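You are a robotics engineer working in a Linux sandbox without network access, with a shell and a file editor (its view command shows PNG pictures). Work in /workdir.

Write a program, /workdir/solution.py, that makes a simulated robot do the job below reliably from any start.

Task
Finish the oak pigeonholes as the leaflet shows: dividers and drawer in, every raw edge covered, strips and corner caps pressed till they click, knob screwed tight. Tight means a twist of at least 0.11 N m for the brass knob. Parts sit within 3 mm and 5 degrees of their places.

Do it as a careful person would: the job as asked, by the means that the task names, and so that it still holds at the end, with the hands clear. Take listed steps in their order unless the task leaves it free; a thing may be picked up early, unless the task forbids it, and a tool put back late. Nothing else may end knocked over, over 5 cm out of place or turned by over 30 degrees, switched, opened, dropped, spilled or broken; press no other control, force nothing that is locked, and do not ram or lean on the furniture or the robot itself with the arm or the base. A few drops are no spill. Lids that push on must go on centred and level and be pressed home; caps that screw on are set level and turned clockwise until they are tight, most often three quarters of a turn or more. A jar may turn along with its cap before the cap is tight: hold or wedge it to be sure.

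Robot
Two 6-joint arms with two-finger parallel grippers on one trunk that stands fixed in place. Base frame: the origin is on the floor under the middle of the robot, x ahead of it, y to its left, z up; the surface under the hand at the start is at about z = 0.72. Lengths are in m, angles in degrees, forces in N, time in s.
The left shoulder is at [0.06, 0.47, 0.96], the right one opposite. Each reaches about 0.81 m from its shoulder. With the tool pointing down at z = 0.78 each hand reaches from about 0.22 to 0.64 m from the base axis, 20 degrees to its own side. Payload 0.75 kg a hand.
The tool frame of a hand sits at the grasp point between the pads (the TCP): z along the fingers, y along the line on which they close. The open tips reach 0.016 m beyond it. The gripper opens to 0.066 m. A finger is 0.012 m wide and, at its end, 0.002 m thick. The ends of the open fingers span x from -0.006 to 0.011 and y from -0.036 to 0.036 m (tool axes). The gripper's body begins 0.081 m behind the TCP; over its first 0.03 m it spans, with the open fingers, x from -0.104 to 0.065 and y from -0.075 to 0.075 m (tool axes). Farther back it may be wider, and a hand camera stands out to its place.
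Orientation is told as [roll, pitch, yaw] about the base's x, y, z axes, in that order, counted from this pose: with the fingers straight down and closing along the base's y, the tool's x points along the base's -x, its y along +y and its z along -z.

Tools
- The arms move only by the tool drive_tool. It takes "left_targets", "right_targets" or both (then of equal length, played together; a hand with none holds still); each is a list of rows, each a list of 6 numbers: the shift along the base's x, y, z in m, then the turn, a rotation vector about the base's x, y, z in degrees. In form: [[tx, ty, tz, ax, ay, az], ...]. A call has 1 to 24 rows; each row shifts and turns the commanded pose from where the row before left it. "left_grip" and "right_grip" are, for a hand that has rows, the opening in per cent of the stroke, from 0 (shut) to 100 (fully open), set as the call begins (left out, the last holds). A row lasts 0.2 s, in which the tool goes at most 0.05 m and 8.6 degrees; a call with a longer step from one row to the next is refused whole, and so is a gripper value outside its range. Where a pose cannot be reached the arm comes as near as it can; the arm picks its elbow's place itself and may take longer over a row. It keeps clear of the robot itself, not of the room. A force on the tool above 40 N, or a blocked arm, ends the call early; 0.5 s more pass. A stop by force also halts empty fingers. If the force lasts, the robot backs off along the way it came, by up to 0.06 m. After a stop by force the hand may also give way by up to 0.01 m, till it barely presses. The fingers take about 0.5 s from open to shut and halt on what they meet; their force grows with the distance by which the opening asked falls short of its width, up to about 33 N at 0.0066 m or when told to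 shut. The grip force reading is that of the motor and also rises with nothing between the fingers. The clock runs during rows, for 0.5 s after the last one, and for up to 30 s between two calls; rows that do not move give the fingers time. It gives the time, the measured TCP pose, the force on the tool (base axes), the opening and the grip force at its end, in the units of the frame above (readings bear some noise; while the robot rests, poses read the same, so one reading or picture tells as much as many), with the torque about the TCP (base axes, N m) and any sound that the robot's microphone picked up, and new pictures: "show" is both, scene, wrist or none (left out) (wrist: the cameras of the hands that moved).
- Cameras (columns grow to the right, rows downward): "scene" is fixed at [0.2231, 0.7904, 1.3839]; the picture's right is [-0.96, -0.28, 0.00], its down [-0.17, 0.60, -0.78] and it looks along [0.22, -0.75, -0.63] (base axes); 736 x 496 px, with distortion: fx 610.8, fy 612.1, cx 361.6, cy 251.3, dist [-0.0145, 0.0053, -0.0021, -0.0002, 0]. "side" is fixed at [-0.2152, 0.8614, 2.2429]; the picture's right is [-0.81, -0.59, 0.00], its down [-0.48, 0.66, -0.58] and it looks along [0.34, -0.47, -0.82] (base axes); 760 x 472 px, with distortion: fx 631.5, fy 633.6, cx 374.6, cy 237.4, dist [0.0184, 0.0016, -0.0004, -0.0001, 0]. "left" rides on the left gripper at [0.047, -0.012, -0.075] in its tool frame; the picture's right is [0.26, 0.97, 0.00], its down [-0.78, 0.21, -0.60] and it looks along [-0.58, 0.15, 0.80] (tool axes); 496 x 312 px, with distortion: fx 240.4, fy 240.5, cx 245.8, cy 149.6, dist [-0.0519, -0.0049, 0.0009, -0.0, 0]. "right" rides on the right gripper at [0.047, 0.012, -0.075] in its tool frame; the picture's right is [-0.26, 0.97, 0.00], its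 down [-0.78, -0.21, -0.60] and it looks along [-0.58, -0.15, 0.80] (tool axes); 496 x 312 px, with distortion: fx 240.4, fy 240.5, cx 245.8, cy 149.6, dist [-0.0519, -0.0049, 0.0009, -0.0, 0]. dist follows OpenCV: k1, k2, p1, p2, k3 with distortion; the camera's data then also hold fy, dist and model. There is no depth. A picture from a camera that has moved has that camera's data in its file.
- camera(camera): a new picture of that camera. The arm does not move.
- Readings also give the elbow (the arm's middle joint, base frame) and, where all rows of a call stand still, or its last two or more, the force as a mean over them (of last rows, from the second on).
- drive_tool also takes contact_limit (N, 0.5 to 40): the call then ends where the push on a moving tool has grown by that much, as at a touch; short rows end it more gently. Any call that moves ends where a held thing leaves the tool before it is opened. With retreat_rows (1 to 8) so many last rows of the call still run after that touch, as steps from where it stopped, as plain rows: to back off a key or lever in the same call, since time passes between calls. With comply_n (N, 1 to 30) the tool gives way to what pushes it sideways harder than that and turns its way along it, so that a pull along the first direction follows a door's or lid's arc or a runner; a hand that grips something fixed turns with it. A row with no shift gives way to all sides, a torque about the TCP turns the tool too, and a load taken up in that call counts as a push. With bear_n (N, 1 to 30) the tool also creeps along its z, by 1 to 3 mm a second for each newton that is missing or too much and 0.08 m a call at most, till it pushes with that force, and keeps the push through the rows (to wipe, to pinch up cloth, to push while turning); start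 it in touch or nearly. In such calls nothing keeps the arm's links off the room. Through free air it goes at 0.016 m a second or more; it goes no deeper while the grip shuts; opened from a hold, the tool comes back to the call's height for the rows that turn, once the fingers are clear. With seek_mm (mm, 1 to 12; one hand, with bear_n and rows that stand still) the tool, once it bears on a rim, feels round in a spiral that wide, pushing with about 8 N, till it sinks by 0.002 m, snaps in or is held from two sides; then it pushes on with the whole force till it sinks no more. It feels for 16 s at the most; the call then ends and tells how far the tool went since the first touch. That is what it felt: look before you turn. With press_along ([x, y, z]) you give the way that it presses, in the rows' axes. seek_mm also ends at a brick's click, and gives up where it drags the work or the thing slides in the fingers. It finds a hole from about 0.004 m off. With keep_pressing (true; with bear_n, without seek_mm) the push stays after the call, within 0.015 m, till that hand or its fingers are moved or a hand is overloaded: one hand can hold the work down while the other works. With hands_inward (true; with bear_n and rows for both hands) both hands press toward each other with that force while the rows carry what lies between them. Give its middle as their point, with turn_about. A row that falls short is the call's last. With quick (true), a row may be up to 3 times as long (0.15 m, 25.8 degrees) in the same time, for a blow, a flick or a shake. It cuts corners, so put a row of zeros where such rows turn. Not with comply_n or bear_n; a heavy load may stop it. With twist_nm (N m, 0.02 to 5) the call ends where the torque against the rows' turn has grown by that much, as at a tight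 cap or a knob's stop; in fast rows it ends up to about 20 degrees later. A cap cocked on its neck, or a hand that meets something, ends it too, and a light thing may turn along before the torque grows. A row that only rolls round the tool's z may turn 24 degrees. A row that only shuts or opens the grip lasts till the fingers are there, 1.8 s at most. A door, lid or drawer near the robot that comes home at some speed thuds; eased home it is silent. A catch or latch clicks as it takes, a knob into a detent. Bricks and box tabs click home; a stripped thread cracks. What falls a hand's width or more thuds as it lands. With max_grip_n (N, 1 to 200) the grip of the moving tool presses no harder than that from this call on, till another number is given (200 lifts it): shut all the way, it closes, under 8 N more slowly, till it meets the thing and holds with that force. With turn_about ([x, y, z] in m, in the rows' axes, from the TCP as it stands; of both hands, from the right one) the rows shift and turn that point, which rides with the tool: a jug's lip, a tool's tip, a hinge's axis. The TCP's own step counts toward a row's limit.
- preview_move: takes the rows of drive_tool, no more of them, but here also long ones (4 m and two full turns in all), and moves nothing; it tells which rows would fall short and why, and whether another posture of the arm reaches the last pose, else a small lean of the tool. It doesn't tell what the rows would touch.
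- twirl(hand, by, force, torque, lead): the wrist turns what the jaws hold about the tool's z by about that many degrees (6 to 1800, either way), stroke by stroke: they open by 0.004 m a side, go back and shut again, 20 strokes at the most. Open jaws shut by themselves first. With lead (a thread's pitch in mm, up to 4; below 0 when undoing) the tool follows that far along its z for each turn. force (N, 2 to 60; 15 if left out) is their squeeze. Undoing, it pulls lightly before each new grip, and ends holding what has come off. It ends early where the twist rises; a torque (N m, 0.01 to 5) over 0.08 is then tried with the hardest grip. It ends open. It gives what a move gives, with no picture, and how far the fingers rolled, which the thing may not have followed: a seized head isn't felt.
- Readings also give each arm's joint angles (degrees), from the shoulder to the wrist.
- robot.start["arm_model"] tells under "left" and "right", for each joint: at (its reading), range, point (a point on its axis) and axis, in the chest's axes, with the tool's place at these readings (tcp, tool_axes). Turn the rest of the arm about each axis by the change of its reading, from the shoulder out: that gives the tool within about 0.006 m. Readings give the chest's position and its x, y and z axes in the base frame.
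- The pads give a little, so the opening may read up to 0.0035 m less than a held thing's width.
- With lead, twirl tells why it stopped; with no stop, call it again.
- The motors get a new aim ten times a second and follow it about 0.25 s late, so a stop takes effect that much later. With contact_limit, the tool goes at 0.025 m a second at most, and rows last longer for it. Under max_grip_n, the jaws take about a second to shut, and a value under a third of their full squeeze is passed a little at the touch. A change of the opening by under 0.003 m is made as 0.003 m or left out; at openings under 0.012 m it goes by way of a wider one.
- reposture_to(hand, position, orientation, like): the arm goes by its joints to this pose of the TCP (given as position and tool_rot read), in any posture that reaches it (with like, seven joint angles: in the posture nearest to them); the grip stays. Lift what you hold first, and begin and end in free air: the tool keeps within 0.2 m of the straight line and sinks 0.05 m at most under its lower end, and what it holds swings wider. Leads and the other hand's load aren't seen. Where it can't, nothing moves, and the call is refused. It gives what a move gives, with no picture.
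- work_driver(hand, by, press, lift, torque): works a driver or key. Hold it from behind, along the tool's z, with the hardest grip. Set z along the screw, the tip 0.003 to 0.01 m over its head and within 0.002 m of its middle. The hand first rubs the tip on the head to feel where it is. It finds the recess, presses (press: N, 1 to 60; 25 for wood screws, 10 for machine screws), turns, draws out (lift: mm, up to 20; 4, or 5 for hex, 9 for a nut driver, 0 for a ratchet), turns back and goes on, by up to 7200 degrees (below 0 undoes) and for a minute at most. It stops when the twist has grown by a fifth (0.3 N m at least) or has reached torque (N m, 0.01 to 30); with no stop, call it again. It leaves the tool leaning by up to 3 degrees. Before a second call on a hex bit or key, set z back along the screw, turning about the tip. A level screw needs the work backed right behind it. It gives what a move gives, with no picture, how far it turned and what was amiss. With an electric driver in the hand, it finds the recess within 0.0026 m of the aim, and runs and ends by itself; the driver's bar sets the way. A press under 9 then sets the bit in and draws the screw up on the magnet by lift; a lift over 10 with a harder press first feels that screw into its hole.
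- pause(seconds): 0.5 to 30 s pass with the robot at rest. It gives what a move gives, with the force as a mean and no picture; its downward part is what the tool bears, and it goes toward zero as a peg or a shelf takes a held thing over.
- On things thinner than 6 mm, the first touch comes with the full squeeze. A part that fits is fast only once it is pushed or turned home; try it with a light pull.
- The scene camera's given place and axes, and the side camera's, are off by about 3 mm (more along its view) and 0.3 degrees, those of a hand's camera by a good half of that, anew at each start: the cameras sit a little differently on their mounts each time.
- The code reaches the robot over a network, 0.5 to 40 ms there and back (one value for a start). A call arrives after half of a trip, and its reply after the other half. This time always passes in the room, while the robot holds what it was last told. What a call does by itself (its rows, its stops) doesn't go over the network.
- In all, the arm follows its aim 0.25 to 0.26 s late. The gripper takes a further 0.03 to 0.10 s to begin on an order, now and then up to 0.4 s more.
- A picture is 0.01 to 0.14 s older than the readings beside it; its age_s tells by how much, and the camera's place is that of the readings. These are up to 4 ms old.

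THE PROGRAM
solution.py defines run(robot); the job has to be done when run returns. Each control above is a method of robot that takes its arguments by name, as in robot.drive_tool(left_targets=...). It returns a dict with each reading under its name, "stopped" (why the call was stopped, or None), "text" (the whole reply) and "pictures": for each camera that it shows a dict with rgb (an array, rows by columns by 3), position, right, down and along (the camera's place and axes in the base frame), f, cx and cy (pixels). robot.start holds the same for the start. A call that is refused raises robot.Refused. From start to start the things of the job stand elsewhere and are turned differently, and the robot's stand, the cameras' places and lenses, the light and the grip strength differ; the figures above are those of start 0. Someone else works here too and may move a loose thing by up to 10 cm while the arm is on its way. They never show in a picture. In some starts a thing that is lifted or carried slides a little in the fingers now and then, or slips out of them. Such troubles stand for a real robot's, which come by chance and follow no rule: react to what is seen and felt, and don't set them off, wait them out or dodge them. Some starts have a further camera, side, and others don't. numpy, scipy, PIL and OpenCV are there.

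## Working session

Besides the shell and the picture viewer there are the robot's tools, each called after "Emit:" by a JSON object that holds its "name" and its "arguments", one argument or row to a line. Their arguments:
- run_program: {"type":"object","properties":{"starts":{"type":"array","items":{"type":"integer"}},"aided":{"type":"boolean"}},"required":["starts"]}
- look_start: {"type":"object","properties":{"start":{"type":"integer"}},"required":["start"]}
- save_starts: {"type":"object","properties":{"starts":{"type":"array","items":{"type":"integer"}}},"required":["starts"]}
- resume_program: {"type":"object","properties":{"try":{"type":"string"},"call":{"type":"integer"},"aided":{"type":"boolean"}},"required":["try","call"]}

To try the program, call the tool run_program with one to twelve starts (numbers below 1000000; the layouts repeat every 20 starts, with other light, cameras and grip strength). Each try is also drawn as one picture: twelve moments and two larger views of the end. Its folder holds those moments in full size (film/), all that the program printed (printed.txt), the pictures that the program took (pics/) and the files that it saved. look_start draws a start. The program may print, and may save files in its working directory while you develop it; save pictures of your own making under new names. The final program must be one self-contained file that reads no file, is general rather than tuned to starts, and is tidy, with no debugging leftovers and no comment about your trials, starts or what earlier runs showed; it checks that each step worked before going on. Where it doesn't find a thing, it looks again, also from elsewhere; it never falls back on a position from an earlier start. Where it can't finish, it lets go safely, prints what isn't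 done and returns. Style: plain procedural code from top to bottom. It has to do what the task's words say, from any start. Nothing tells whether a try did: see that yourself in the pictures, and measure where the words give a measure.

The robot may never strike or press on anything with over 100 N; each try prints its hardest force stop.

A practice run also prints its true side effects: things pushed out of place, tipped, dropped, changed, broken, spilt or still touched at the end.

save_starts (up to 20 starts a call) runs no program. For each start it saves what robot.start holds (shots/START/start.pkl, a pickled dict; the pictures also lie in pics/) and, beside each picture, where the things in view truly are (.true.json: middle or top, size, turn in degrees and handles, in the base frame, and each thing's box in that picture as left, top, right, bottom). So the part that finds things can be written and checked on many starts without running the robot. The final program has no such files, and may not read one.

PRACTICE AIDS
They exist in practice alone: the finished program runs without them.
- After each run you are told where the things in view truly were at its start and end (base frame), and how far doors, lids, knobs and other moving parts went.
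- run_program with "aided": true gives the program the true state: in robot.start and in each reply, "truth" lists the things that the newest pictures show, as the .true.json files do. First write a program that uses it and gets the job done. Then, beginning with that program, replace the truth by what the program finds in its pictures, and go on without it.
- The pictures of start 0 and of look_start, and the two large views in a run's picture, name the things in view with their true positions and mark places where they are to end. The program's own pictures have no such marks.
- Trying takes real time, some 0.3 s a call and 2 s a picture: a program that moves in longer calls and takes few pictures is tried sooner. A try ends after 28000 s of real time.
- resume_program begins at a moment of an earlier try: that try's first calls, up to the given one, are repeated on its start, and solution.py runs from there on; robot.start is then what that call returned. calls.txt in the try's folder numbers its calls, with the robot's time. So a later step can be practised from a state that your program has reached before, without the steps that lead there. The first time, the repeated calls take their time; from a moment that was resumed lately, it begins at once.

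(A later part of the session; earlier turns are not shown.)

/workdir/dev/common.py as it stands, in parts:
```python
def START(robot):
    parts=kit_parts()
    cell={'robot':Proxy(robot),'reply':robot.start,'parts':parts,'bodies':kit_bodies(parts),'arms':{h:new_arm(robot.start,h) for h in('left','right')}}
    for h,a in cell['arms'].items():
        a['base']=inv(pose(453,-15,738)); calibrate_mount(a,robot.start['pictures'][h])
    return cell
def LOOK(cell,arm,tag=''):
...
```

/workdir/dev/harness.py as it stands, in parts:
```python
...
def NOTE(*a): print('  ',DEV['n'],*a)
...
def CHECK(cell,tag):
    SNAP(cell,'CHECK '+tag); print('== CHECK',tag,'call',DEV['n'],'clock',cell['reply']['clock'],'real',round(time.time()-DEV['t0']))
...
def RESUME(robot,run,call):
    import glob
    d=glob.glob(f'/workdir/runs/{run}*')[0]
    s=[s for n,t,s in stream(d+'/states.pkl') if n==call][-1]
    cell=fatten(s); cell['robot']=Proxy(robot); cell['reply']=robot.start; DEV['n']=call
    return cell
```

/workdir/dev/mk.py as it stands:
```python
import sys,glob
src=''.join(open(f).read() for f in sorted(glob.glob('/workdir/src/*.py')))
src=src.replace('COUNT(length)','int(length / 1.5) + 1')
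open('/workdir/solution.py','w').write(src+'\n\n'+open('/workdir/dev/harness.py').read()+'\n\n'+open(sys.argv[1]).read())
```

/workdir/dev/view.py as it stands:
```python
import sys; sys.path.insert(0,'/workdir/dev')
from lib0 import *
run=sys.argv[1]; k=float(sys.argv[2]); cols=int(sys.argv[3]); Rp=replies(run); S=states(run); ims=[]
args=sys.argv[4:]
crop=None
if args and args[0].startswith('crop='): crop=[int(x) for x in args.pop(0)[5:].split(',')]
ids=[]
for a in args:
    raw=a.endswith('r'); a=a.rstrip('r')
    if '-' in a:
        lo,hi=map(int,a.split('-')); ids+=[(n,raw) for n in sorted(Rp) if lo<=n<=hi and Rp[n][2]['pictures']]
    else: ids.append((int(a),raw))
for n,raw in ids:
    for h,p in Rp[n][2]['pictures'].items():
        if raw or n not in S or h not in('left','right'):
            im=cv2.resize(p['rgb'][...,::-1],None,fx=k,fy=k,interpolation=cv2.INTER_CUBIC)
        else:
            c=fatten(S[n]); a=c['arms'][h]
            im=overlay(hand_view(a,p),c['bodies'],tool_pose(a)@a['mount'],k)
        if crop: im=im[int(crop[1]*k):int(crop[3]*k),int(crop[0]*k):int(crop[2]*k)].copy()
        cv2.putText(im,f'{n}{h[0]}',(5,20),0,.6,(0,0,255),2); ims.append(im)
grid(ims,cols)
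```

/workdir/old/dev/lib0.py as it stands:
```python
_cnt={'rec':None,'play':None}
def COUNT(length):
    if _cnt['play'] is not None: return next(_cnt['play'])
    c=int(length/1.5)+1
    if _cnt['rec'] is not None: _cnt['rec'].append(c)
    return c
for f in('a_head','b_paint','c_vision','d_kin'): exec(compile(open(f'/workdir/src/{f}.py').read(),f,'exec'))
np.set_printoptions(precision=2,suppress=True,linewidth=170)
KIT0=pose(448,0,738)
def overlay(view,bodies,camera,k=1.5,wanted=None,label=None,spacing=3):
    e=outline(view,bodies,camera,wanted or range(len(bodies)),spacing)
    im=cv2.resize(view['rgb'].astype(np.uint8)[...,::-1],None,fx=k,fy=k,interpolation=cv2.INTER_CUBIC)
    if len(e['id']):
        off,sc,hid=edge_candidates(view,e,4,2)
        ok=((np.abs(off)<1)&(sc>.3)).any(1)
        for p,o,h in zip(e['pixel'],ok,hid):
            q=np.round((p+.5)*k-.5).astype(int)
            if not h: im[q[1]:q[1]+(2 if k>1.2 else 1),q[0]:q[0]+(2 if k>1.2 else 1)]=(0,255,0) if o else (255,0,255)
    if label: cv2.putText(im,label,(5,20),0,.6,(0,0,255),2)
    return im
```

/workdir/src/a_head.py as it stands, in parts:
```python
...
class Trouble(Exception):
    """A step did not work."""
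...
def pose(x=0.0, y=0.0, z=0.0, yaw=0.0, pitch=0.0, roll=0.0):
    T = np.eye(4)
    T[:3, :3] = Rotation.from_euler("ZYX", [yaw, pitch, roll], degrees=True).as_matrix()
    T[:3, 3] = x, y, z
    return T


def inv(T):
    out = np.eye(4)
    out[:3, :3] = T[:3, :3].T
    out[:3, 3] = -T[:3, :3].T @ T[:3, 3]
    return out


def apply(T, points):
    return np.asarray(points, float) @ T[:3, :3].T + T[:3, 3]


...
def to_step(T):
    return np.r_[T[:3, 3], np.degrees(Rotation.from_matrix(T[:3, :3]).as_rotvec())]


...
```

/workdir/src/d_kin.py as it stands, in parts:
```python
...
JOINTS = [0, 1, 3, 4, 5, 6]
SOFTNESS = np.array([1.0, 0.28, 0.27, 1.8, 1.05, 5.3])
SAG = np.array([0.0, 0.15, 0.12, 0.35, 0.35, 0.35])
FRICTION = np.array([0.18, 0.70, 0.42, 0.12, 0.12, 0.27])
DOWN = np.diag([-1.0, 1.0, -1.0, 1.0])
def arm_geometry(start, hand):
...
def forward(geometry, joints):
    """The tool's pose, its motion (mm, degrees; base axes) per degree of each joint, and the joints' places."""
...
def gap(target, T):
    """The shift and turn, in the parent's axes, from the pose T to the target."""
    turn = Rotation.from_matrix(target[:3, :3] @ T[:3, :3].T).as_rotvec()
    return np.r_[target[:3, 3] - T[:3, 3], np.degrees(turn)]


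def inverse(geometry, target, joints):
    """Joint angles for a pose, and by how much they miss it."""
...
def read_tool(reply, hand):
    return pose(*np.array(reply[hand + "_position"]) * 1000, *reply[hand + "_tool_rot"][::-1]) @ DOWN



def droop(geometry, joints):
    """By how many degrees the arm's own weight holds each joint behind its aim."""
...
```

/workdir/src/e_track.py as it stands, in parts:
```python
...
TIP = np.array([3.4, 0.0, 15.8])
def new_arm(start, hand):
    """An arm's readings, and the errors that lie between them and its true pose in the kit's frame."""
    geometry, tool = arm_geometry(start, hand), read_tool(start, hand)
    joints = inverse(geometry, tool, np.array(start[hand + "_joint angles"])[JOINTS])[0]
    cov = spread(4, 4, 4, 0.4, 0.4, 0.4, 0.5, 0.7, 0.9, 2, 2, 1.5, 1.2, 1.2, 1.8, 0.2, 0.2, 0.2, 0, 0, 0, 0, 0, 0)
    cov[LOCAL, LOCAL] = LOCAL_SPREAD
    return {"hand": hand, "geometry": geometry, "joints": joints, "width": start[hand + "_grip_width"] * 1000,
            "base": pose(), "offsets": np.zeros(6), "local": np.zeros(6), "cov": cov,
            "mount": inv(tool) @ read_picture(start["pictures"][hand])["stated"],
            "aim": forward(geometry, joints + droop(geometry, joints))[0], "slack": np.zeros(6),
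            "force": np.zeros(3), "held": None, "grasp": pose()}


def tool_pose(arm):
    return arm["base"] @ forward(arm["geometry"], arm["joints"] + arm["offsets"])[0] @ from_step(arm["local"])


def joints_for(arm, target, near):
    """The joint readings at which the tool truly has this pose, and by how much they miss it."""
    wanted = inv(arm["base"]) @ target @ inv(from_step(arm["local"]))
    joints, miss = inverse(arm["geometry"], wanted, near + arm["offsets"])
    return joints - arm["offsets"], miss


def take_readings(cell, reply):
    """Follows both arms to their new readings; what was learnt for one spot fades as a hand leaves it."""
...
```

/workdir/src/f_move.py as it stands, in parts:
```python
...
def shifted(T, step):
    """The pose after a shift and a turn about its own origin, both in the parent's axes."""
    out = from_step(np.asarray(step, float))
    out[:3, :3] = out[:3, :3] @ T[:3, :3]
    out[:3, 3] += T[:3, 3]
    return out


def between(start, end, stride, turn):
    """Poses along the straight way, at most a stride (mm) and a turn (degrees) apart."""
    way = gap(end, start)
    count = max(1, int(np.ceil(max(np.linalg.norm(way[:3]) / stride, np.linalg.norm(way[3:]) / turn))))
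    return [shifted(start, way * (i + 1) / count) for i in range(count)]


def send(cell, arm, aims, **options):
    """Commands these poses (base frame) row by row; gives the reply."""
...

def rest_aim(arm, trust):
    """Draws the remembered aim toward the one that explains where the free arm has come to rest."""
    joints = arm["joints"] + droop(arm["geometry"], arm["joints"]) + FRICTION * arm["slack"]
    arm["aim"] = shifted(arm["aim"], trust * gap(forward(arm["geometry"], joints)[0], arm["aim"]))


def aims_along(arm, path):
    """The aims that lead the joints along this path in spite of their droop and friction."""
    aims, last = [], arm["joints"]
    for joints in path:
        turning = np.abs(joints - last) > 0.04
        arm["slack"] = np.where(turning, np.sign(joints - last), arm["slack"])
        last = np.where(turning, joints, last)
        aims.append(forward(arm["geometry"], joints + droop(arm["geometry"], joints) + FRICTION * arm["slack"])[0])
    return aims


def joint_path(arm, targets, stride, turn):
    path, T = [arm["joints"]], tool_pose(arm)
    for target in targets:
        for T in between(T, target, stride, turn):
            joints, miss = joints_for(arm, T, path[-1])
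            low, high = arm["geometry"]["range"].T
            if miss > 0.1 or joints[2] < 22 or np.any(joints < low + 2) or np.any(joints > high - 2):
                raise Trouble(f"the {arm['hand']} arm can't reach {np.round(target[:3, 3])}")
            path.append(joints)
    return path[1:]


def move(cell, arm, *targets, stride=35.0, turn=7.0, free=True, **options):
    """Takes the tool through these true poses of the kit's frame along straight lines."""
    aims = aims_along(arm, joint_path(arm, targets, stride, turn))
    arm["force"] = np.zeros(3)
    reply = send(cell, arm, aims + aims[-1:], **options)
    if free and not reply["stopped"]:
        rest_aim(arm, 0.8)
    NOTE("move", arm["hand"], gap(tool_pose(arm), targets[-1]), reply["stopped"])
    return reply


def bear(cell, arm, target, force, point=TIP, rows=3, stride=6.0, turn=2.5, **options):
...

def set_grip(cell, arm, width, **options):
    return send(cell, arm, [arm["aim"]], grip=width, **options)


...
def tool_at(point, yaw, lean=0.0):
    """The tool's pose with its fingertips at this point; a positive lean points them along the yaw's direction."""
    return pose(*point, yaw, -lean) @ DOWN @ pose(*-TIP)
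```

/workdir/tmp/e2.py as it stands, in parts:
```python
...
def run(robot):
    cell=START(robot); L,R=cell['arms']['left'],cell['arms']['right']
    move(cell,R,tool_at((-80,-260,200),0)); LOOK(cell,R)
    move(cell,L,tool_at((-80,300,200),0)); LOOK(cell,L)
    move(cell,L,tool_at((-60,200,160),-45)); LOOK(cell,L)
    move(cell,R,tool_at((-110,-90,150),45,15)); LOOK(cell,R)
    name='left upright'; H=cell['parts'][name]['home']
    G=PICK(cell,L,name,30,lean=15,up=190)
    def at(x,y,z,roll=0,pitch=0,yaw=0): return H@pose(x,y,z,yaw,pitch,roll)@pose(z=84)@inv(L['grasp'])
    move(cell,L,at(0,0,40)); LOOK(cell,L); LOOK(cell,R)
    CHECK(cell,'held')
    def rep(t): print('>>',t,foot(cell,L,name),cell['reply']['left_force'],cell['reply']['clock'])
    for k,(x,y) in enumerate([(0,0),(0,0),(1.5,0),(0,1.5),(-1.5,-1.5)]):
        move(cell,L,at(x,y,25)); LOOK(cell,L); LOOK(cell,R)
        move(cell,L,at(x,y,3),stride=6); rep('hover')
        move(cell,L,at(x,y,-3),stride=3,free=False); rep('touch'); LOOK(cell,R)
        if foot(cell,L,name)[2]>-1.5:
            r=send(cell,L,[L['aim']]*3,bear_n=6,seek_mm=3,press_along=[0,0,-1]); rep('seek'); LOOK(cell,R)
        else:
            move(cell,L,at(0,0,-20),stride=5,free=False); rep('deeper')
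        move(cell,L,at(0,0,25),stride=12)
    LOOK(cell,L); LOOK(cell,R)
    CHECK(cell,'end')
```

```bash
cd /workdir; grep -v "hand right\|   [0-9]* hand left" runs/011_start3/printed.txt | cut -c1-130 | head -80; python3 dev/view.py 011 1.5 2 32 42 92 102
```

```text
--- trial 0 1 1 0 0
   24 move left [ 2.39  2.19 -4.31  0.46  0.38  0.48] None
   in hand [-0.13 -0.1   0.16  0.18 -0.07 -0.05] 0.66 160 [0.25 0.37 0.26 0.64 0.21 0.2 ]
   27 move left [ 1.36  1.53  0.1  -0.05  0.03  0.  ] None
>> hover [ 0.64  0.01  5.12 -6.05  0.73  0.04] 36.6
>> touch [-2.69 -0.32 -1.31 -5.86  0.83  0.01] 37.9
>> side [-3.25  6.29 -4.36 -4.99  1.44 -0.05] 39.3
>> end [ 1.96  9.89 -6.86 -4.69  0.62  0.42] 40.6
>> level [ 1.44  5.65 -6.97  0.34  0.19  0.24] 42.1
   33 move left [-0.39 -0.26  0.69  0.14  0.19 -0.09] None
--- trial 1 1 -1 0.018914599520410746 0.7207419141214966
   34 move left [-1.24 -0.69  4.02 -0.42 -0.12 -0.43] None
   in hand [ 0.38  0.06 -0.28 -0.76  3.33 -0.29] 0.74 185 [0.23 0.34 0.22 0.58 0.17 0.18]
   37 move left [ 1.4   0.84 -3.78 -0.08  0.16  0.12] None
>> hover [0.53 2.93 1.22 5.92 0.86 0.08] 50.6
>> touch [-2.23  2.53 -2.35  6.2   0.75 -0.01] 52.0
>> side [-3.87  1.08 -1.93  6.4   0.85  0.04] 53.3
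>> end [-0.96  0.41 -4.97  6.08  0.27  0.2 ] 54.7
>> level [ -1.07   5.88 -10.24   1.14   0.22   0.64] 56.0
   43 move left [ 1.5   2.67  0.7   0.65 -0.17  0.63] None
--- trial 2 -1 1 -0.5693446196485861 0.7178391154195902
   44 move left [ 0.93  1.43 -1.39  0.3  -0.01  0.07] None
   in hand [ 0.34  0.12 -0.12 -0.09  5.76  0.16] 0.71 166 [0.22 0.27 0.19 0.45 0.15 0.18]
   47 move left [ 0.62  0.7  -0.23 -0.2   0.31 -0.23] None
>> hover [ 0.34 -0.29  4.79 -6.2  -0.38 -0.25] 64.1
>> touch [ 0.6   1.92 -0.29 -5.8  -1.08  0.31] 65.4
>> side [-0.38  3.38 -2.52 -5.9  -0.5   0.69] 66.8
>> end [-1.06  4.45 -3.04 -5.92 -0.01  1.  ] 68.1
>> level [-0.64  4.28 -5.16  0.19  0.11  0.63] 69.5
   53 move left [-0.26  0.53  0.1   0.09 -0.09  0.04] None
--- trial 3 -1 -1 -0.3010696767832233 -0.12267768164387893
   54 move left [ 0.63  1.45  5.73 -1.58 -0.41 -0.11] None
   in hand [-0.34  0.94  0.37 -1.26  0.02 -0.2 ] 0.72 169 [0.21 0.1  0.2  0.15 0.15 0.1 ]
  * 57 drive_tool ['left hand out of reach, approached as far as the arm can: row 2 (row 2: the arm would meet the other arm; shor
   57 move left [ 0.82  1.46 18.9  -0.57 -0.53  0.59] None
>> hover [ 1.76  2.16 23.88  5.44 -1.2   0.65] 77.0
  * 58 drive_tool ['left hand out of reach, approached as far as the arm can: row 1 (row 1: the arm would meet the other arm; shor
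>> touch [ 1.76  2.06 23.78  5.44 -1.2   0.66] 77.7
  * 59 drive_tool ['left hand out of reach, approached as far as the arm can: row 3 (row 3: the arm would meet the other arm; shor
>> side [-1.25  1.93 27.07  5.64 -0.89  0.9 ] 78.9
  * 60 drive_tool ['left hand out of reach, approached as far as the arm can: row 5 (row 5: the arm would meet the other arm; shor
>> end [-10.06  -3.11  28.14   5.34   0.12   0.57] 80.4
>> level [ 0.02  1.41 32.07 -0.51 -0.32  1.08] 82.4
   63 move left [ 3.74  6.71 30.38  0.13 -0.63  1.33] None
--- trial 4 1 1 0.5243241501127069 -0.14528138180934191
   64 move left [ 2.91 -0.49 18.49 -0.96 -1.03  0.67] None
   in hand [-0.15 -0.01  0.1  -0.1  -0.07  0.3 ] 0.67 161 [0.21 0.1  0.2  0.15 0.16 0.11]
   67 move left [ 1.08  1.1   6.28 -0.11 -0.61 -0.12] None
>> hover [ 1.65 -0.64 11.34 -6.11  0.09 -0.12] 90.6
>> touch [-3.15  1.47 -3.23 -5.59  1.49  0.29] 92.0
>> side [-1.95  4.28 -5.26 -5.5   1.58  0.34] 93.3
>> end [ 1.99  4.57 -5.54 -5.66  0.67  0.64] 94.7
>> level [ 1.58  4.63 -7.37  0.03  0.67  0.53] 96.0
   73 move left [ 0.74  0.87 -1.59  0.2   0.47 -0.14] None
--- trial 5 1 -1 0.07934990027689515 -0.7559054188110906
   74 move left [-0.25 -0.5   3.57 -0.49 -0.38 -0.1 ] None
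   in hand [ 0.21 -0.12 -0.01 -0.11  2.17 -0.27] 0.72 166 [0.23 0.1  0.2  0.14 0.14 0.1 ]
   77 move left [ 0.74  0.09  1.72 -0.22  0.26  0.2 ] None
>> hover [-0.2   0.54  6.69  5.78  0.97  0.15] 104.6
>> touch [-0.62  3.86 -4.66  6.66  0.61  0.34] 106.0
  * 79 drive_tool ['left hand out of reach, approached as far as the arm can: row 2 (row 2: the arm would meet the other arm; shor
>> side [-0.75  3.15 -5.08  6.49  0.73  0.34] 106.9
>> end [ 1.7   2.91 -8.57  6.46  0.3   0.08] 108.2
>> level [ -1.05   3.52 -14.65   0.8    0.25   0.46] 109.6
   83 move left [ 1.39  6.35 -4.55  1.23 -0.06  0.32] None
--- trial 6 -1 1 0.40562097387969054 0.06102930115084515
   84 move left [ 1.8   2.31 -2.38  0.19 -0.09  0.56] None
   in hand [-0.08  0.11  0.15  0.17 -1.07  0.01] 0.68 160 [0.21 0.1  0.2  0.14 0.15 0.11]
   87 move left [-0.57 -0.39  3.27 -0.33 -0.27 -0.25] None
>> hover [ 0.82 -2.2   8.34 -6.33 -0.96 -0.3 ] 118.1
>> touch [-0.49  0.04 -1.92 -5.98 -0.28  0.4 ] 119.5
>> side [ 0.26  3.38 -4.51 -5.62 -0.08  0.48] 120.8
>> end [-0.15  5.3  -6.18 -5.55  0.6   1.03] 122.2
>> level [-0.16  5.01 -9.46  0.53  0.88  0.53] 123.5
   93 move left [ 1.92  1.23 -2.95  0.23  0.39  0.15] None
--- trial 7 -1 -1 -0.27242925360145254 0.46148592548544687
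   94 move left [-0.71  0.53  4.56 -0.49 -0.1   0.05] None
   in hand [ 0.03 -0.04  0.01  0.1   0.55 -0.13] 0.72 164 [0.22 0.11 0.2  0.17 0.15 0.11]
   97 move left [ 1.06  1.02  2.37 -0.59 -0.2   0.28] None
>> hover [ 1.68  2.25  7.32  5.42 -0.89  0.33] 131.9
```

View /workdir/tmp/m.png

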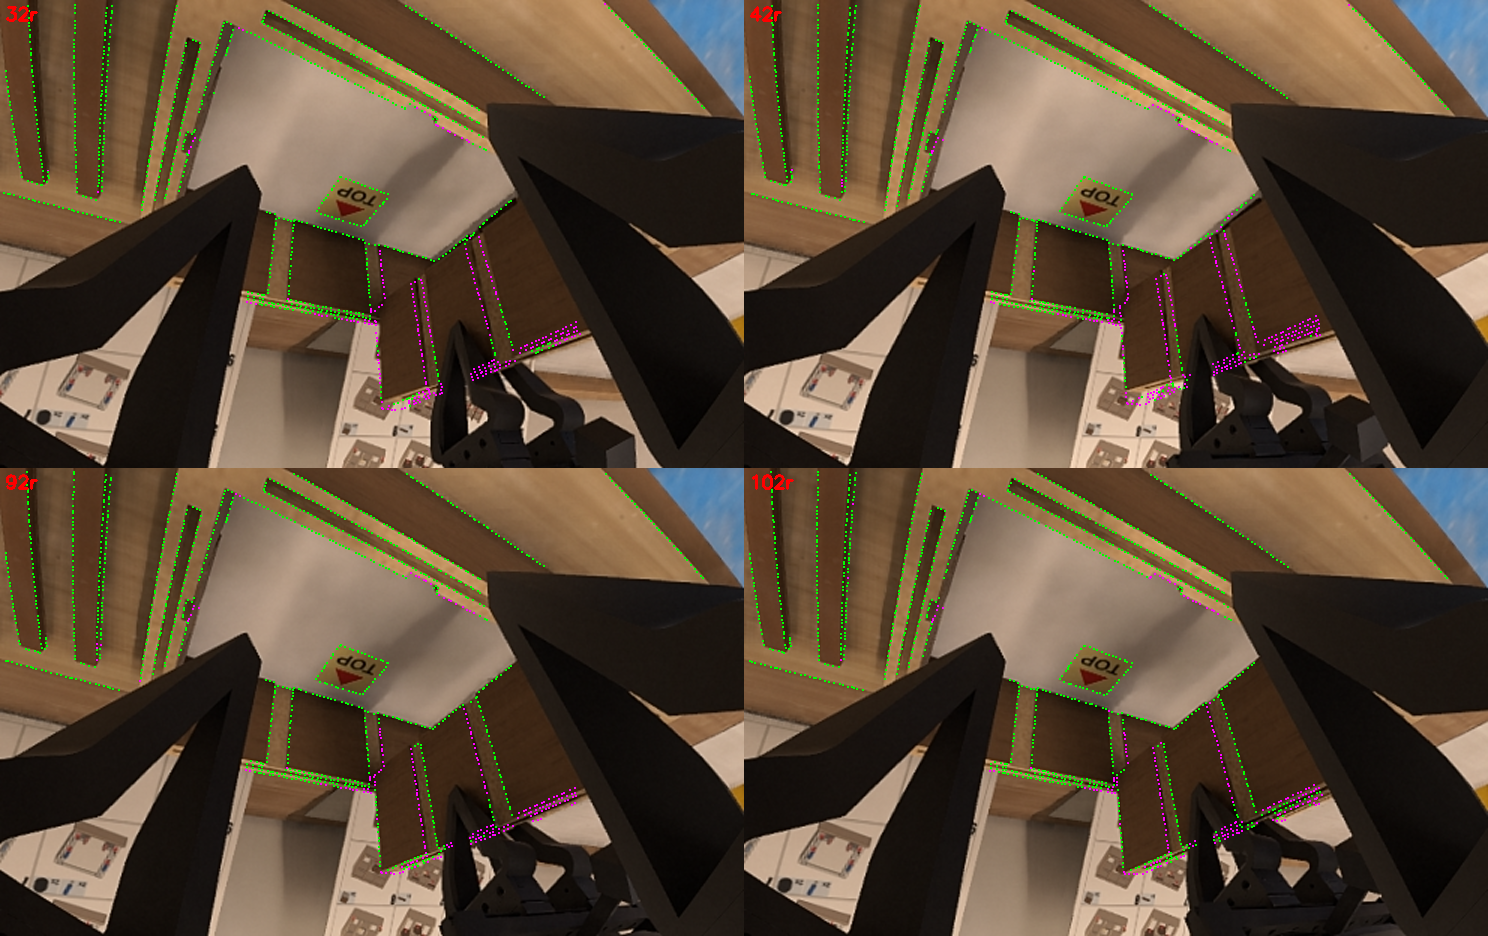

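```bash
cd /workdir; cat > tmp/e5.py <<'E'
exec(open('/workdir/dev/common.py').read())
def run(robot):
    cell=START(robot); L,R=cell['arms']['left'],cell['arms']['right']
    out=[]; rng=np.random.default_rng(0)
    cmd={h:read_tool(robot.start,h) for h in cell['arms']}
    places=[(tool_at((0,130,190),0,15),tool_at((-60,-300,120),0,0)),(tool_at((-60,330,120),0,0),tool_at((60,-130,170),90,30))]
    def go(qs,n=1,still=1):
        k={}
        for h,A in cell['arms'].items():
            T=forward(A['geometry'],qs[h])[0]
            w=between(cmd[h],T,1e9,1e9) if n==1 else [shifted(cmd[h],gap(T,cmd[h])*(i+1)/n) for i in range(n)]
            rows=[];last=cmd[h]
            for x in w+[T]*still: rows.append((gap(x,last)*(1e-3,1e-3,1e-3,1,1,1)).tolist()); last=x
            k[h+'_targets']=rows; cmd[h]=T
        r=cell['robot'].drive_tool(**k); take_readings(cell,r)
        out.append((n,still,{h:(qs[h].copy(),A['joints'].copy(),np.array(r[h+'_joint angles'])[JOINTS]) for h,A in cell['arms'].items()}))
    for pl in places:
        qs={h:joints_for(A,T,A['joints'])[0] for (h,A),T in zip(cell['arms'].items(),pl)}
        q0={h:q.copy() for h,q in qs.items()}
        go(qs,16)
        for rep in range(14):
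            d={h:np.where(np.abs(qs[h]-q0[h])>2,np.sign(q0[h]-qs[h]),rng.choice([-1,1],6)) for h in qs}
            n=rng.choice([1,3]); 
            for amp in(2.2,.8,.4,.2,.1,.1):
                qs={h:qs[h]+d[h]*amp*rng.uniform(.7,1.3,6) for h in qs}; go(qs,max(n,2 if amp>2 else 1),1)
    pickle.dump(out,open('servo.pkl','wb'))
E
python3 dev/mk.py tmp/e5.py
```

```text
(no output)
```

Emit:
{"name": "run_program", "arguments": {
  "starts": [3]
}}

```text
start 3: the program ran to its end; ended at 198 s after 170 calls; force stops 0; side effects: none; picture: runs/012_start3/film.png
truly, at the start (base frame, m): upright divider middle [0.503, 0.375, 0.768], turned -90.0 degrees; upright divider middle [0.503, 0.325, 0.768], turned -90.0 degrees; short divider middle [0.558, 0.275, 0.768], turned 0.0 degrees; short divider middle [0.448, 0.275, 0.768], turned 0.0 degrees; short divider middle [0.558, 0.225, 0.768], turned 0.0 degrees; little drawer middle [0.443, 0.21, 0.784], turned 0.0 degrees; corner cap middle [0.338, 0.375, 0.739], turned -90.0 degrees; corner cap middle [0.338, 0.333, 0.739], turned -90.0 degrees; corner cap middle [0.338, 0.291, 0.739], turned -90.0 degrees; corner cap middle [0.338, 0.249, 0.739], turned -90.0 degrees; long edge strip middle [0.448, -0.22, 0.747], turned 0.0 degrees; medium edge strip middle [0.398, -0.298, 0.747], turned -90.0 degrees; medium edge strip middle [0.398, -0.376, 0.747], turned -90.0 degrees; long edge strip middle [0.448, -0.259, 0.747], turned 0.0 degrees; medium edge strip middle [0.398, -0.337, 0.747], turned -90.0 degrees; medium edge strip middle [0.398, -0.415, 0.747], turned -90.0 degrees
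truly, at the end (base frame, m): upright divider middle [0.503, 0.375, 0.768], turned -90.0 degrees; upright divider middle [0.503, 0.325, 0.768], turned -90.0 degrees; short divider middle [0.558, 0.275, 0.768], turned 0.0 degrees; short divider middle [0.448, 0.275, 0.768], turned 0.0 degrees; short divider middle [0.558, 0.225, 0.768], turned 0.0 degrees; little drawer middle [0.443, 0.21, 0.784], turned 0.0 degrees; corner cap middle [0.338, 0.375, 0.739], turned -90.0 degrees; corner cap middle [0.338, 0.333, 0.739], turned -90.0 degrees; corner cap middle [0.338, 0.291, 0.739], turned -90.0 degrees; corner cap middle [0.338, 0.249, 0.739], turned -90.0 degrees; long edge strip middle [0.448, -0.22, 0.747], turned 0.0 degrees; medium edge strip middle [0.398, -0.298, 0.747], turned -90.0 degrees; medium edge strip middle [0.398, -0.376, 0.747], turned -90.0 degrees; long edge strip middle [0.448, -0.259, 0.747], turned 0.0 degrees; medium edge strip middle [0.398, -0.337, 0.747], turned -90.0 degrees; medium edge strip middle [0.398, -0.415, 0.747], turned -90.0 degrees
```

```bash
cd /workdir; cat > tmp/g.py <<'E'
import sys; sys.path.insert(0,'/workdir/dev')
from lib0 import *
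out=pickle.load(open('runs/012_start3/servo.pkl','rb'))
st=pickle.load(open('shots/3/start.pkl','rb'))
for h in('left','right'):
    G=arm_geometry(st,h)
    A=np.array([o[2][h][0] for o in out]); Q=np.array([o[2][h][1] for o in out]); Qr=np.array([o[2][h][2] for o in out])
    lag=A-Q-np.array([droop(G,q) for q in Q])
    for p in range(2):
        s=slice(p*85+1,p*85+85); d=np.sign(A[s]-A[p*85:p*85+84]); l=lag[s]
        print(h,p)
        for k in range(6):
            lk,dk=l[k::6],d[k::6]
            up=[lk[dk[:,j]>0,j] for j in range(6)]; dn=[lk[dk[:,j]<0,j] for j in range(6)]
            print(' step',k,'half',np.array([(u.mean()-v.mean())/2 for u,v in zip(up,dn)]),'mid',np.array([(u.mean()+v.mean())/2 for u,v in zip(up,dn)]),'sd',np.array([np.sqrt((u.var()+v.var())/2) for u,v in zip(up,dn)]))
    if h=='left':
        for i in range(7,26): print(out[i][0],A[i]-A[i-1],Q[i]-Q[i-1],lag[i])
E
python3 tmp/g.py
```

```text
left 0
 step 0 half [0.23 0.75 0.52 0.14 0.09 0.35] mid [-0.03  1.08 -0.57  0.15  0.61  0.07] sd [0.09 0.13 0.26 0.17 0.18 0.15]
 step 1 half [0.34 0.82 0.41 0.07 0.03 0.27] mid [ 0.02  1.02 -0.44  0.09  0.5   0.05] sd [0.08 0.22 0.39 0.12 0.31 0.17]
 step 2 half [ 0.34  0.83  0.36  0.08 -0.03  0.31] mid [-0.02  1.05 -0.54  0.15  0.6   0.05] sd [0.08 0.12 0.24 0.15 0.2  0.11]
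 step 3 half [0.37 0.86 0.33 0.1  0.04 0.24] mid [-0.02  1.04 -0.54  0.14  0.62  0.06] sd [0.06 0.15 0.3  0.17 0.25 0.13]
 step 4 half [0.39 0.89 0.27 0.09 0.02 0.25] mid [-0.    1.06 -0.52  0.09  0.65  0.05] sd [0.07 0.15 0.32 0.16 0.29 0.15]
 step 5 half [ 0.4   0.84  0.22  0.04 -0.02  0.14] mid [-0.02  1.06 -0.5   0.12  0.63  0.06] sd [0.07 0.09 0.35 0.22 0.27 0.19]
left 1
 step 0 half [0.33 0.57 0.4  0.06 0.09 0.29] mid [ 0.17  1.3  -0.12 -0.36 -0.04  0.46] sd [0.1  0.11 0.09 0.13 0.17 0.18]
 step 1 half [0.35 0.57 0.44 0.12 0.11 0.24] mid [ 0.24  1.34 -0.16 -0.44 -0.01  0.54] sd [0.07 0.19 0.16 0.07 0.17 0.15]
 step 2 half [0.31 0.54 0.41 0.18 0.1  0.19] mid [ 0.16  1.28 -0.14 -0.31 -0.01  0.46] sd [0.12 0.15 0.14 0.2  0.14 0.27]
 step 3 half [0.31 0.55 0.35 0.06 0.03 0.12] mid [ 0.21  1.32 -0.14 -0.36 -0.01  0.48] sd [0.09 0.15 0.13 0.18 0.21 0.26]
 step 4 half [0.31 0.58 0.33 0.13 0.11 0.15] mid [ 0.21  1.31 -0.12 -0.35 -0.01  0.47] sd [0.13 0.17 0.16 0.2  0.21 0.29]
 step 5 half [0.31 0.61 0.4  0.14 0.13 0.15] mid [ 0.16  1.29 -0.11 -0.29 -0.01  0.43] sd [0.11 0.15 0.17 0.18 0.23 0.23]
2 [-2.51 -2.48 -2.77  1.69  2.5   2.76] [-1.88 -1.06 -1.81  1.6   2.48  2.14] [-0.21  0.54 -1.4   0.05  0.96  0.41]
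1 [-1.03 -0.99 -0.95  0.79  0.67  0.94] [-0.85 -0.92 -1.22  0.49  0.94  1.28] [-0.39  0.47 -1.13  0.36  0.7   0.08]
1 [-0.46 -0.43 -0.29  0.45  0.28  0.46] [-0.62 -0.34 -0.38  0.84  0.23  0.19] [-0.22  0.38 -1.03 -0.03  0.76  0.35]
1 [-0.19 -0.26 -0.21  0.17  0.17  0.25] [-0.02 -0.16 -0.33  0.13  0.4   0.23] [-0.4   0.28 -0.91  0.01  0.52  0.37]
1 [-0.1  -0.09 -0.09  0.12  0.11  0.13] [-0.11 -0.01 -0.38  0.01  0.26  0.  ] [-0.39  0.2  -0.62  0.12  0.37  0.5 ]
1 [-0.12 -0.07 -0.12  0.09  0.12  0.07] [-0.18 -0.18 -0.02  0.16  0.06  0.31] [-0.33  0.3  -0.72  0.06  0.44  0.26]
2 [ 2.56 -1.95 -1.9   2.68 -2.7  -2.21] [ 2.15 -1.98 -1.49  2.24 -2.93 -1.39] [ 0.08  0.33 -1.11  0.49  0.69 -0.55]
1 [ 0.88 -1.02 -1.    0.92 -0.97 -0.68] [ 0.7  -0.75 -1.54  1.35 -0.55 -1.  ] [ 0.26  0.05 -0.57  0.05  0.29 -0.22]
1 [ 0.41 -0.42 -0.33  0.41 -0.41 -0.3 ] [ 0.52 -0.41 -0.2   0.24 -0.5  -0.05] [ 0.15  0.04 -0.7   0.22  0.39 -0.47]
1 [ 0.18 -0.16 -0.22  0.16 -0.21 -0.21] [ 0.   -0.11 -0.5   0.44 -0.15 -0.58] [ 0.33 -0.01 -0.41 -0.05  0.33 -0.1 ]
1 [ 0.07 -0.11 -0.08  0.09 -0.12 -0.1 ] [ 0.11  0.02 -0.17  0.    0.01 -0.02] [ 0.29 -0.15 -0.32  0.04  0.2  -0.17]
1 [ 0.12 -0.11 -0.1   0.08 -0.11 -0.09] [ 0.06 -0.48 -0.05  0.31 -0.41 -0.41] [ 0.35  0.22 -0.37 -0.19  0.51  0.15]
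3 [-2.6   2.18  2.61 -2.34  2.4   2.75] [-2.03  0.51  2.69 -2.38  1.89  2.43] [-0.21  1.88 -0.46 -0.13  1.    0.46]
3 [-0.79  0.76  0.98 -0.6   0.9   0.94] [-0.54  1.01  0.32 -0.81  1.53  1.17] [-0.47  1.64  0.2   0.08  0.36  0.23]
3 [-0.41  0.31  0.38 -0.28  0.46  0.48] [-0.49  0.21  0.79 -0.34  0.38  0.34] [-0.38  1.73 -0.22  0.14  0.42  0.38]
3 [-0.26  0.26  0.2  -0.23  0.25  0.2 ] [-0.23  0.14  0.44 -0.21 -0.25  0.35] [-0.42  1.85 -0.46  0.12  0.92  0.22]
3 [-0.09  0.07  0.1  -0.1   0.1   0.11] [-0.01  0.05  0.12 -0.22  0.07  0.1 ] [-0.49  1.88 -0.48  0.24  0.94  0.23]
3 [-0.07  0.11  0.1  -0.12  0.1   0.12] [-0.09  0.13  0.07 -0.28  0.1   0.44] [-0.48  1.86 -0.45  0.4   0.95 -0.09]
2 [ 2.18  2.73  1.65 -2.46 -1.97  1.77] [ 1.37  2.72  1.42 -1.93 -1.61  1.17] [ 0.34  1.89 -0.23 -0.12  0.57  0.5 ]
right 0
 step 0 half [0.26 0.6  0.32 0.12 0.08 0.26] mid [-0.08  1.39 -0.01 -0.52  0.12  0.24] sd [0.14 0.15 0.16 0.18 0.16 0.26]
 step 1 half [0.3  0.59 0.36 0.15 0.04 0.24] mid [-0.1   1.39 -0.05 -0.54  0.13  0.28] sd [0.15 0.17 0.2  0.17 0.19 0.2 ]
 step 2 half [0.33 0.63 0.32 0.16 0.16 0.12] mid [-0.09  1.36 -0.01 -0.58  0.14  0.24] sd [0.17 0.17 0.23 0.18 0.25 0.23]
 step 3 half [0.27 0.65 0.3  0.16 0.02 0.08] mid [-0.1   1.4  -0.05 -0.61  0.15  0.26] sd [0.15 0.17 0.25 0.18 0.3  0.26]
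 step 4 half [0.3  0.61 0.25 0.11 0.   0.06] mid [-0.12  1.34  0.03 -0.55  0.03  0.32] sd [0.13 0.19 0.15 0.17 0.18 0.2 ]
 step 5 half [0.32 0.61 0.23 0.15 0.07 0.06] mid [-0.11  1.36  0.01 -0.53  0.12  0.23] sd [0.14 0.15 0.14 0.22 0.11 0.19]
right 1
 step 0 half [0.18 0.8  0.27 0.17 0.13 0.31] mid [ 0.14 -0.94  2.78 -0.95 -2.49 -0.23] sd [0.08 0.26 0.4  0.14 0.26 0.22]
 step 1 half [0.21 0.83 0.27 0.16 0.16 0.31] mid [ 0.15 -0.95  2.79 -1.02 -2.52 -0.21] sd [0.1  0.2  0.37 0.18 0.28 0.2 ]
 step 2 half [ 0.3   0.8   0.14  0.19 -0.02  0.38] mid [ 0.16 -0.94  2.82 -0.98 -2.49 -0.22] sd [0.08 0.2  0.3  0.16 0.23 0.22]
 step 3 half [0.33 0.86 0.1  0.21 0.17 0.33] mid [ 0.18 -0.94  2.82 -1.01 -2.47 -0.15] sd [0.1  0.2  0.34 0.21 0.25 0.25]
 step 4 half [0.32 0.86 0.08 0.26 0.18 0.32] mid [ 0.17 -0.92  2.79 -0.96 -2.49 -0.19] sd [0.1  0.2  0.33 0.17 0.32 0.15]
 step 5 half [0.29 0.82 0.08 0.17 0.15 0.25] mid [ 0.15 -0.92  2.78 -0.94 -2.45 -0.29] sd [0.07 0.19 0.35 0.2  0.27 0.26]
```

```bash
cd /workdir; cat > tmp/g.py <<'E'
import sys; sys.path.insert(0,'/workdir/dev')
from lib0 import *
out=pickle.load(open('runs/012_start3/servo.pkl','rb'))
st=pickle.load(open('shots/3/start.pkl','rb'))
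for h in('left','right'):
    G=arm_geometry(st,h)
    A=np.array([o[2][h][0] for o in out]); Q=np.array([o[2][h][1] for o in out]); Qr=np.array([o[2][h][2] for o in out])
    print('Q-Qr',(Q-Qr).mean(0),(Q-Qr).std(0))
    for p in range(2):
        s=slice(p*85+1,p*85+85); d=np.sign(A[s]-A[p*85:p*85+84])
        for nm,QQ in(('ik',Q),('read',Qr)):
            l=(A-QQ)[s]; res=np.zeros_like(l); co=[]
            for j in range(6):
                X=np.c_[np.ones(84),d[:,j],A[s]-A[s].mean(0)]; c=np.linalg.lstsq(X,l[:,j],rcond=None)[0]; res[:,j]=l[:,j]-X@c; co.append(c[1])
            J=forward(G,Q[s].mean(0))[1]
            print(h,p,nm,'fric',np.array(co),'sd',res.std(0),'cart',(res@J.T).std(0))
        C=np.corrcoef(res.T); print(C[np.triu_indices(6,1)])
        print('autocorr',np.array([np.corrcoef(res[1:,j],res[:-1,j])[0,1] for j in range(6)]))
E
python3 tmp/g.py
```

```text
Q-Qr [-0.01  0.01  0.01 -0.01 -0.02  0.  ] [0.04 0.04 0.06 0.04 0.05 0.06]
left 0 ik fric [0.32 0.77 0.43 0.1  0.14 0.28] sd [0.08 0.11 0.22 0.15 0.2  0.15] cart [0.51 0.56 0.74 0.16 0.13 0.1 ]
left 0 read fric [0.32 0.77 0.43 0.1  0.15 0.27] sd [0.08 0.12 0.22 0.14 0.21 0.15] cart [0.53 0.58 0.77 0.17 0.14 0.11]
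[ 0.15  0.08 -0.7   0.02  0.52 -0.77  0.02  0.79 -0.29 -0.28 -0.79  0.49  0.13 -0.59 -0.41]
autocorr [0.17 0.32 0.32 0.21 0.24 0.16]
left 1 ik fric [0.33 0.55 0.4  0.16 0.11 0.25] sd [0.09 0.09 0.11 0.15 0.16 0.18] cart [0.51 0.47 0.43 0.13 0.16 0.13]
left 1 read fric [0.33 0.54 0.39 0.15 0.13 0.24] sd [0.08 0.09 0.11 0.15 0.16 0.18] cart [0.54 0.46 0.45 0.13 0.17 0.13]
[ 0.03  0.03 -0.63 -0.04  0.56 -0.66  0.02  0.58 -0.1  -0.07 -0.59  0.18  0.06 -0.67 -0.15]
autocorr [0.02 0.11 0.13 0.25 0.15 0.24]
Q-Qr [ 0.01  0.    0.   -0.   -0.01  0.  ] [0.04 0.04 0.06 0.05 0.05 0.05]
right 0 ik fric [0.37 0.6  0.36 0.1  0.15 0.23] sd [0.1  0.08 0.14 0.15 0.18 0.16] cart [0.62 0.55 0.54 0.12 0.17 0.14]
right 0 read fric [0.36 0.59 0.35 0.11 0.14 0.22] sd [0.1  0.08 0.13 0.14 0.17 0.16] cart [0.63 0.56 0.53 0.11 0.17 0.14]
[ 0.08  0.1  -0.47 -0.17  0.52 -0.56  0.13  0.6  -0.09  0.07 -0.69  0.29  0.09 -0.49 -0.38]
autocorr [0.22 0.09 0.28 0.07 0.14 0.09]
right 1 ik fric [0.25 0.82 0.28 0.11 0.15 0.3 ] sd [0.08 0.13 0.22 0.16 0.21 0.17] cart [0.74 0.52 0.91 0.15 0.19 0.15]
right 1 read fric [0.25 0.82 0.29 0.12 0.15 0.3 ] sd [0.09 0.12 0.2  0.15 0.21 0.16] cart [0.75 0.62 0.91 0.16 0.19 0.15]
[-0.04  0.09 -0.51 -0.12  0.2  -0.71 -0.23  0.71  0.34  0.23 -0.64 -0.35 -0.29 -0.55  0.31]
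autocorr [0.19 0.24 0.18 0.09 0.13 0.13]
```

```bash
cd /workdir; cat >> tmp/g.py <<'E'
print()
# full model with unknown initial command offset per arm
from scipy.optimize import least_squares
D={}
for h in('left','right'):
    G=arm_geometry(st,h)
    A=np.array([o[2][h][0] for o in out]); Q=np.array([o[2][h][1] for o in out])
    for p in range(2): print(h,p,'droop',droop(G,Q[p*85+1:p*85+85].mean(0)),Q[p*85+1:p*85+85].mean(0))
    T0=read_tool(st,h)
    for p in range(2):
        s=slice(p*85+1,p*85+85); d=np.sign(A[s]-A[p*85:p*85+84])
        a=A[s].mean(0); q=Q[s].mean(0)
        # offset of real aim from my aim, if the droop model is right
        print('   implied offset',gap(forward(G,q+droop(G,q))[0],forward(G,a)[0]))
    q=inverse(G,T0,G['at'])[0]; print('   at start',gap(forward(G,q+droop(G,q))[0],T0))
E
python3 tmp/g.py | tail -11
```

```text
left 0 droop [ 0.   -1.21 -0.49 -0.12 -0.07 -0.01] [ 47.36  28.14  73.43 -11.46  67.77  49.54]
left 1 droop [ 0.   -0.88 -0.42 -0.05 -0.06 -0.  ] [ 23.68  11.05 111.61  -0.41  55.28  24.49]
   implied offset [ 0.22 -0.06  7.44 -0.78 -0.87 -0.21]
   implied offset [ 0.75 -0.33  8.04 -0.7  -0.95 -0.15]
   at start [ 0.43 -0.04  8.34 -0.83 -1.11  0.  ]
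right 0 droop [ 0.   -0.88 -0.43  0.   -0.08 -0.  ] [ 25.36   9.98 112.46   0.15  55.89  25.15]
right 1 droop [ 0.   -1.28 -0.48  0.19 -0.02  0.02] [ 26.57  34.41  69.84  31.12  65.24 -75.41]
   implied offset [ 0.99  2.97  9.46  1.09 -1.22  0.07]
   implied offset [1.65 4.67 7.79 0.99 0.93 0.72]
   at start [ 1.35  1.22 11.86  1.18 -1.24  0.  ]
```

```bash
cd /workdir; python3 - <<'E'
s=open('src/d_kin.py').read()
s=s.replace("FRICTION = np.array([0.18, 0.70, 0.42, 0.12, 0.12, 0.27])","FRICTION = np.array([0.28, 0.0, 0.38, 0.11, 0.12, 0.25])\nLOAD_FRICTION = np.array([0.0, 0.62, 0.0, 0.0, 0.0, 0.0])")
s+='''

def aim_for(geometry, joints, slack, load=0.0):
    """The command under which the joints come to these angles, moving in the directions of the slack."""
    sag = droop(geometry, joints)
    return forward(geometry, joints + sag + (FRICTION + LOAD_FRICTION * np.abs(sag)) * slack + load)[0]
'''
open('src/d_kin.py','w').write(s)
s=open('src/f_move.py').read()
a=s.index('def rest_aim'); b=s.index('def set_grip')
s=s[:a]+'''def rest_aim(arm, trust):
    """Draws the remembered aim toward the one that explains where the free arm has come to rest."""
    arm["aim"] = shifted(arm["aim"], trust * gap(aim_for(arm["geometry"], arm["joints"], arm["slack"]), arm["aim"]))


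def joint_path(arm, targets, stride, turn, start=None):
    """Joint readings along straight lines through the targets, and the number of each one's target."""
    T = tool_pose(arm) if start is None else start
    path, legs = [joints_for(arm, T, arm["joints"])[0]], [0]
    low, high = arm["geometry"]["range"].T
    for leg, target in enumerate(targets):
        steps = between(T, target, stride, turn)
        for i, T in enumerate(steps):
            joints, miss = joints_for(arm, T, path[-1])
            if miss > 0.1 or joints[2] < 22 or np.any(joints < low + 2) or np.any(joints > high - 2):
                raise Trouble(f"the {arm['hand']} arm can't reach {np.round(target[:3, 3])}")
            path.append(joints)
            legs.append(leg + (i + 1) / len(steps))
    return path, legs


def follow(cell, arm, path, forces, point, **options):
    """Leads the joints along a path in spite of droop and friction, while a point of the tool pushes with forces."""
    aims, last = [], path[0]
    for joints, force in zip(path[1:], forces[1:]):
        T, J, _ = forward(arm["geometry"], joints)
        force = force @ arm["base"][:3, :3]
        load = SOFTNESS * (np.degrees(force @ J[:3]) + np.cross(T[:3, :3] @ point, force) @ J[3:]) / 1000
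        turning = np.abs(joints + load - last) > 0.06
        arm["slack"] = np.where(turning, np.sign(joints + load - last), arm["slack"])
        last = np.where(turning, joints + load, last)
        aims.append(aim_for(arm["geometry"], joints, arm["slack"], load))
    return send(cell, arm, aims + aims[-1:], **options)


def move(cell, arm, *targets, stride=35.0, turn=7.0, **options):
    """Takes the tool through free air by these true poses of the kit's frame."""
    path, _ = joint_path(arm, targets, stride, turn)
    reply = follow(cell, arm, path, np.zeros((len(path), 3)), TIP, **options)
    if not reply["stopped"]:
        rest_aim(arm, 0.6)
    arm["target"], arm["force"] = None, np.zeros(3)
    NOTE("move", arm["hand"], gap(tool_pose(arm), targets[-1]), reply["stopped"])
    return reply


def bear(cell, arm, *steps, point=TIP, stride=2.5, turn=1.0, **options):
    """Works in touch with things: each step is a pose to go toward and a force (N) to push with there."""
    targets, forces = zip(*steps)
    path, legs = joint_path(arm, targets, stride, turn, arm["target"])
    forces = np.array([arm["force"], *forces], float)
    forces = np.array([np.interp(legs, np.arange(len(forces)), column) for column in forces.T]).T
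    arm["target"], arm["force"] = targets[-1], forces[-1]
    return follow(cell, arm, path, forces, point, **options)


'''+s[b:]
open('src/f_move.py','w').write(s)
s=open('src/e_track.py').read()
s=s.replace('"force": np.zeros(3), "held"','"target": None, "force": np.zeros(3), "held"')
open('src/e_track.py','w').write(s)
E
cat > tmp/e4.py <<'E'
exec(open('/workdir/dev/common.py').read())
def run(robot):
    cell=RESUME(robot,'009',23); L,R=cell['arms']['left'],cell['arms']['right']
    for a in(L,R): a['force']=np.zeros(3); a['target']=None
    move(cell,R,tool_at((-130,-150,150),50,15)); LOOK(cell,R)
    name='left upright'; H=cell['parts'][name]['home']
    rng=np.random.default_rng(1)
    for k in range(6):
        ex,ey=rng.uniform(-.5,.5,2) if k else (0,0)
        sx,sy=[(1,1),(-1,1)][k%2]
        corner=np.array([sx*96.4,sy*8,0])
        def at(x,y,z,roll=0,pitch=0): return H@pose(sx*x+ex,sy*y+ey,z)@pose(*corner)@pose(0,0,0,0,sx*pitch,-sy*roll)@pose(*-corner)@pose(z=84)@inv(L['grasp'])
        def rep(t):
            P=inv(H)@cell['bodies'][name][1]@pose(z=-84)
            print('>>',t,'lead',apply(P,corner)-corner,'trail',apply(P,corner*[-1,1,1])-corner*[-1,1,1],to_step(P)[3:],cell['reply']['clock'])
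        pt=apply(L['grasp'],(0,0,-84))
        print('--- trial',k,sx,sy,ex,ey)
        r=14
        move(cell,L,at(-1,-3,20,r,2)); LOOK(cell,L); LOOK(cell,R)
        move(cell,L,at(-1,-3,6,r,2),stride=5); rep('hover')
        bear(cell,L,(at(-1,-3,-3,r,2),(0,0,0)),point=pt); rep('down')
        bear(cell,L,(at(1.5,-3,-3,r,2),(sx*.4,0,0)),point=pt,stride=1); rep('end')
        bear(cell,L,(at(1.5,-3,-3.5,r,0),(sx*.4,0,-.5)),point=pt,turn=.5); rep('trail')
        bear(cell,L,(at(.5,1,-4,r,0),(0,sy*.6,-.5)),point=pt,stride=1); rep('side')
        bear(cell,L,(at(0,1,-5,0,0),(0,sy*.6,-1)),point=pt); rep('level')
        LOOK(cell,R)
        bear(cell,L,(at(0,0,20),(0,0,0)),point=pt,stride=5); rep('out')
    CHECK(cell,'end')
E
python3 dev/mk.py tmp/e4.py
```

```text
(no output)
```

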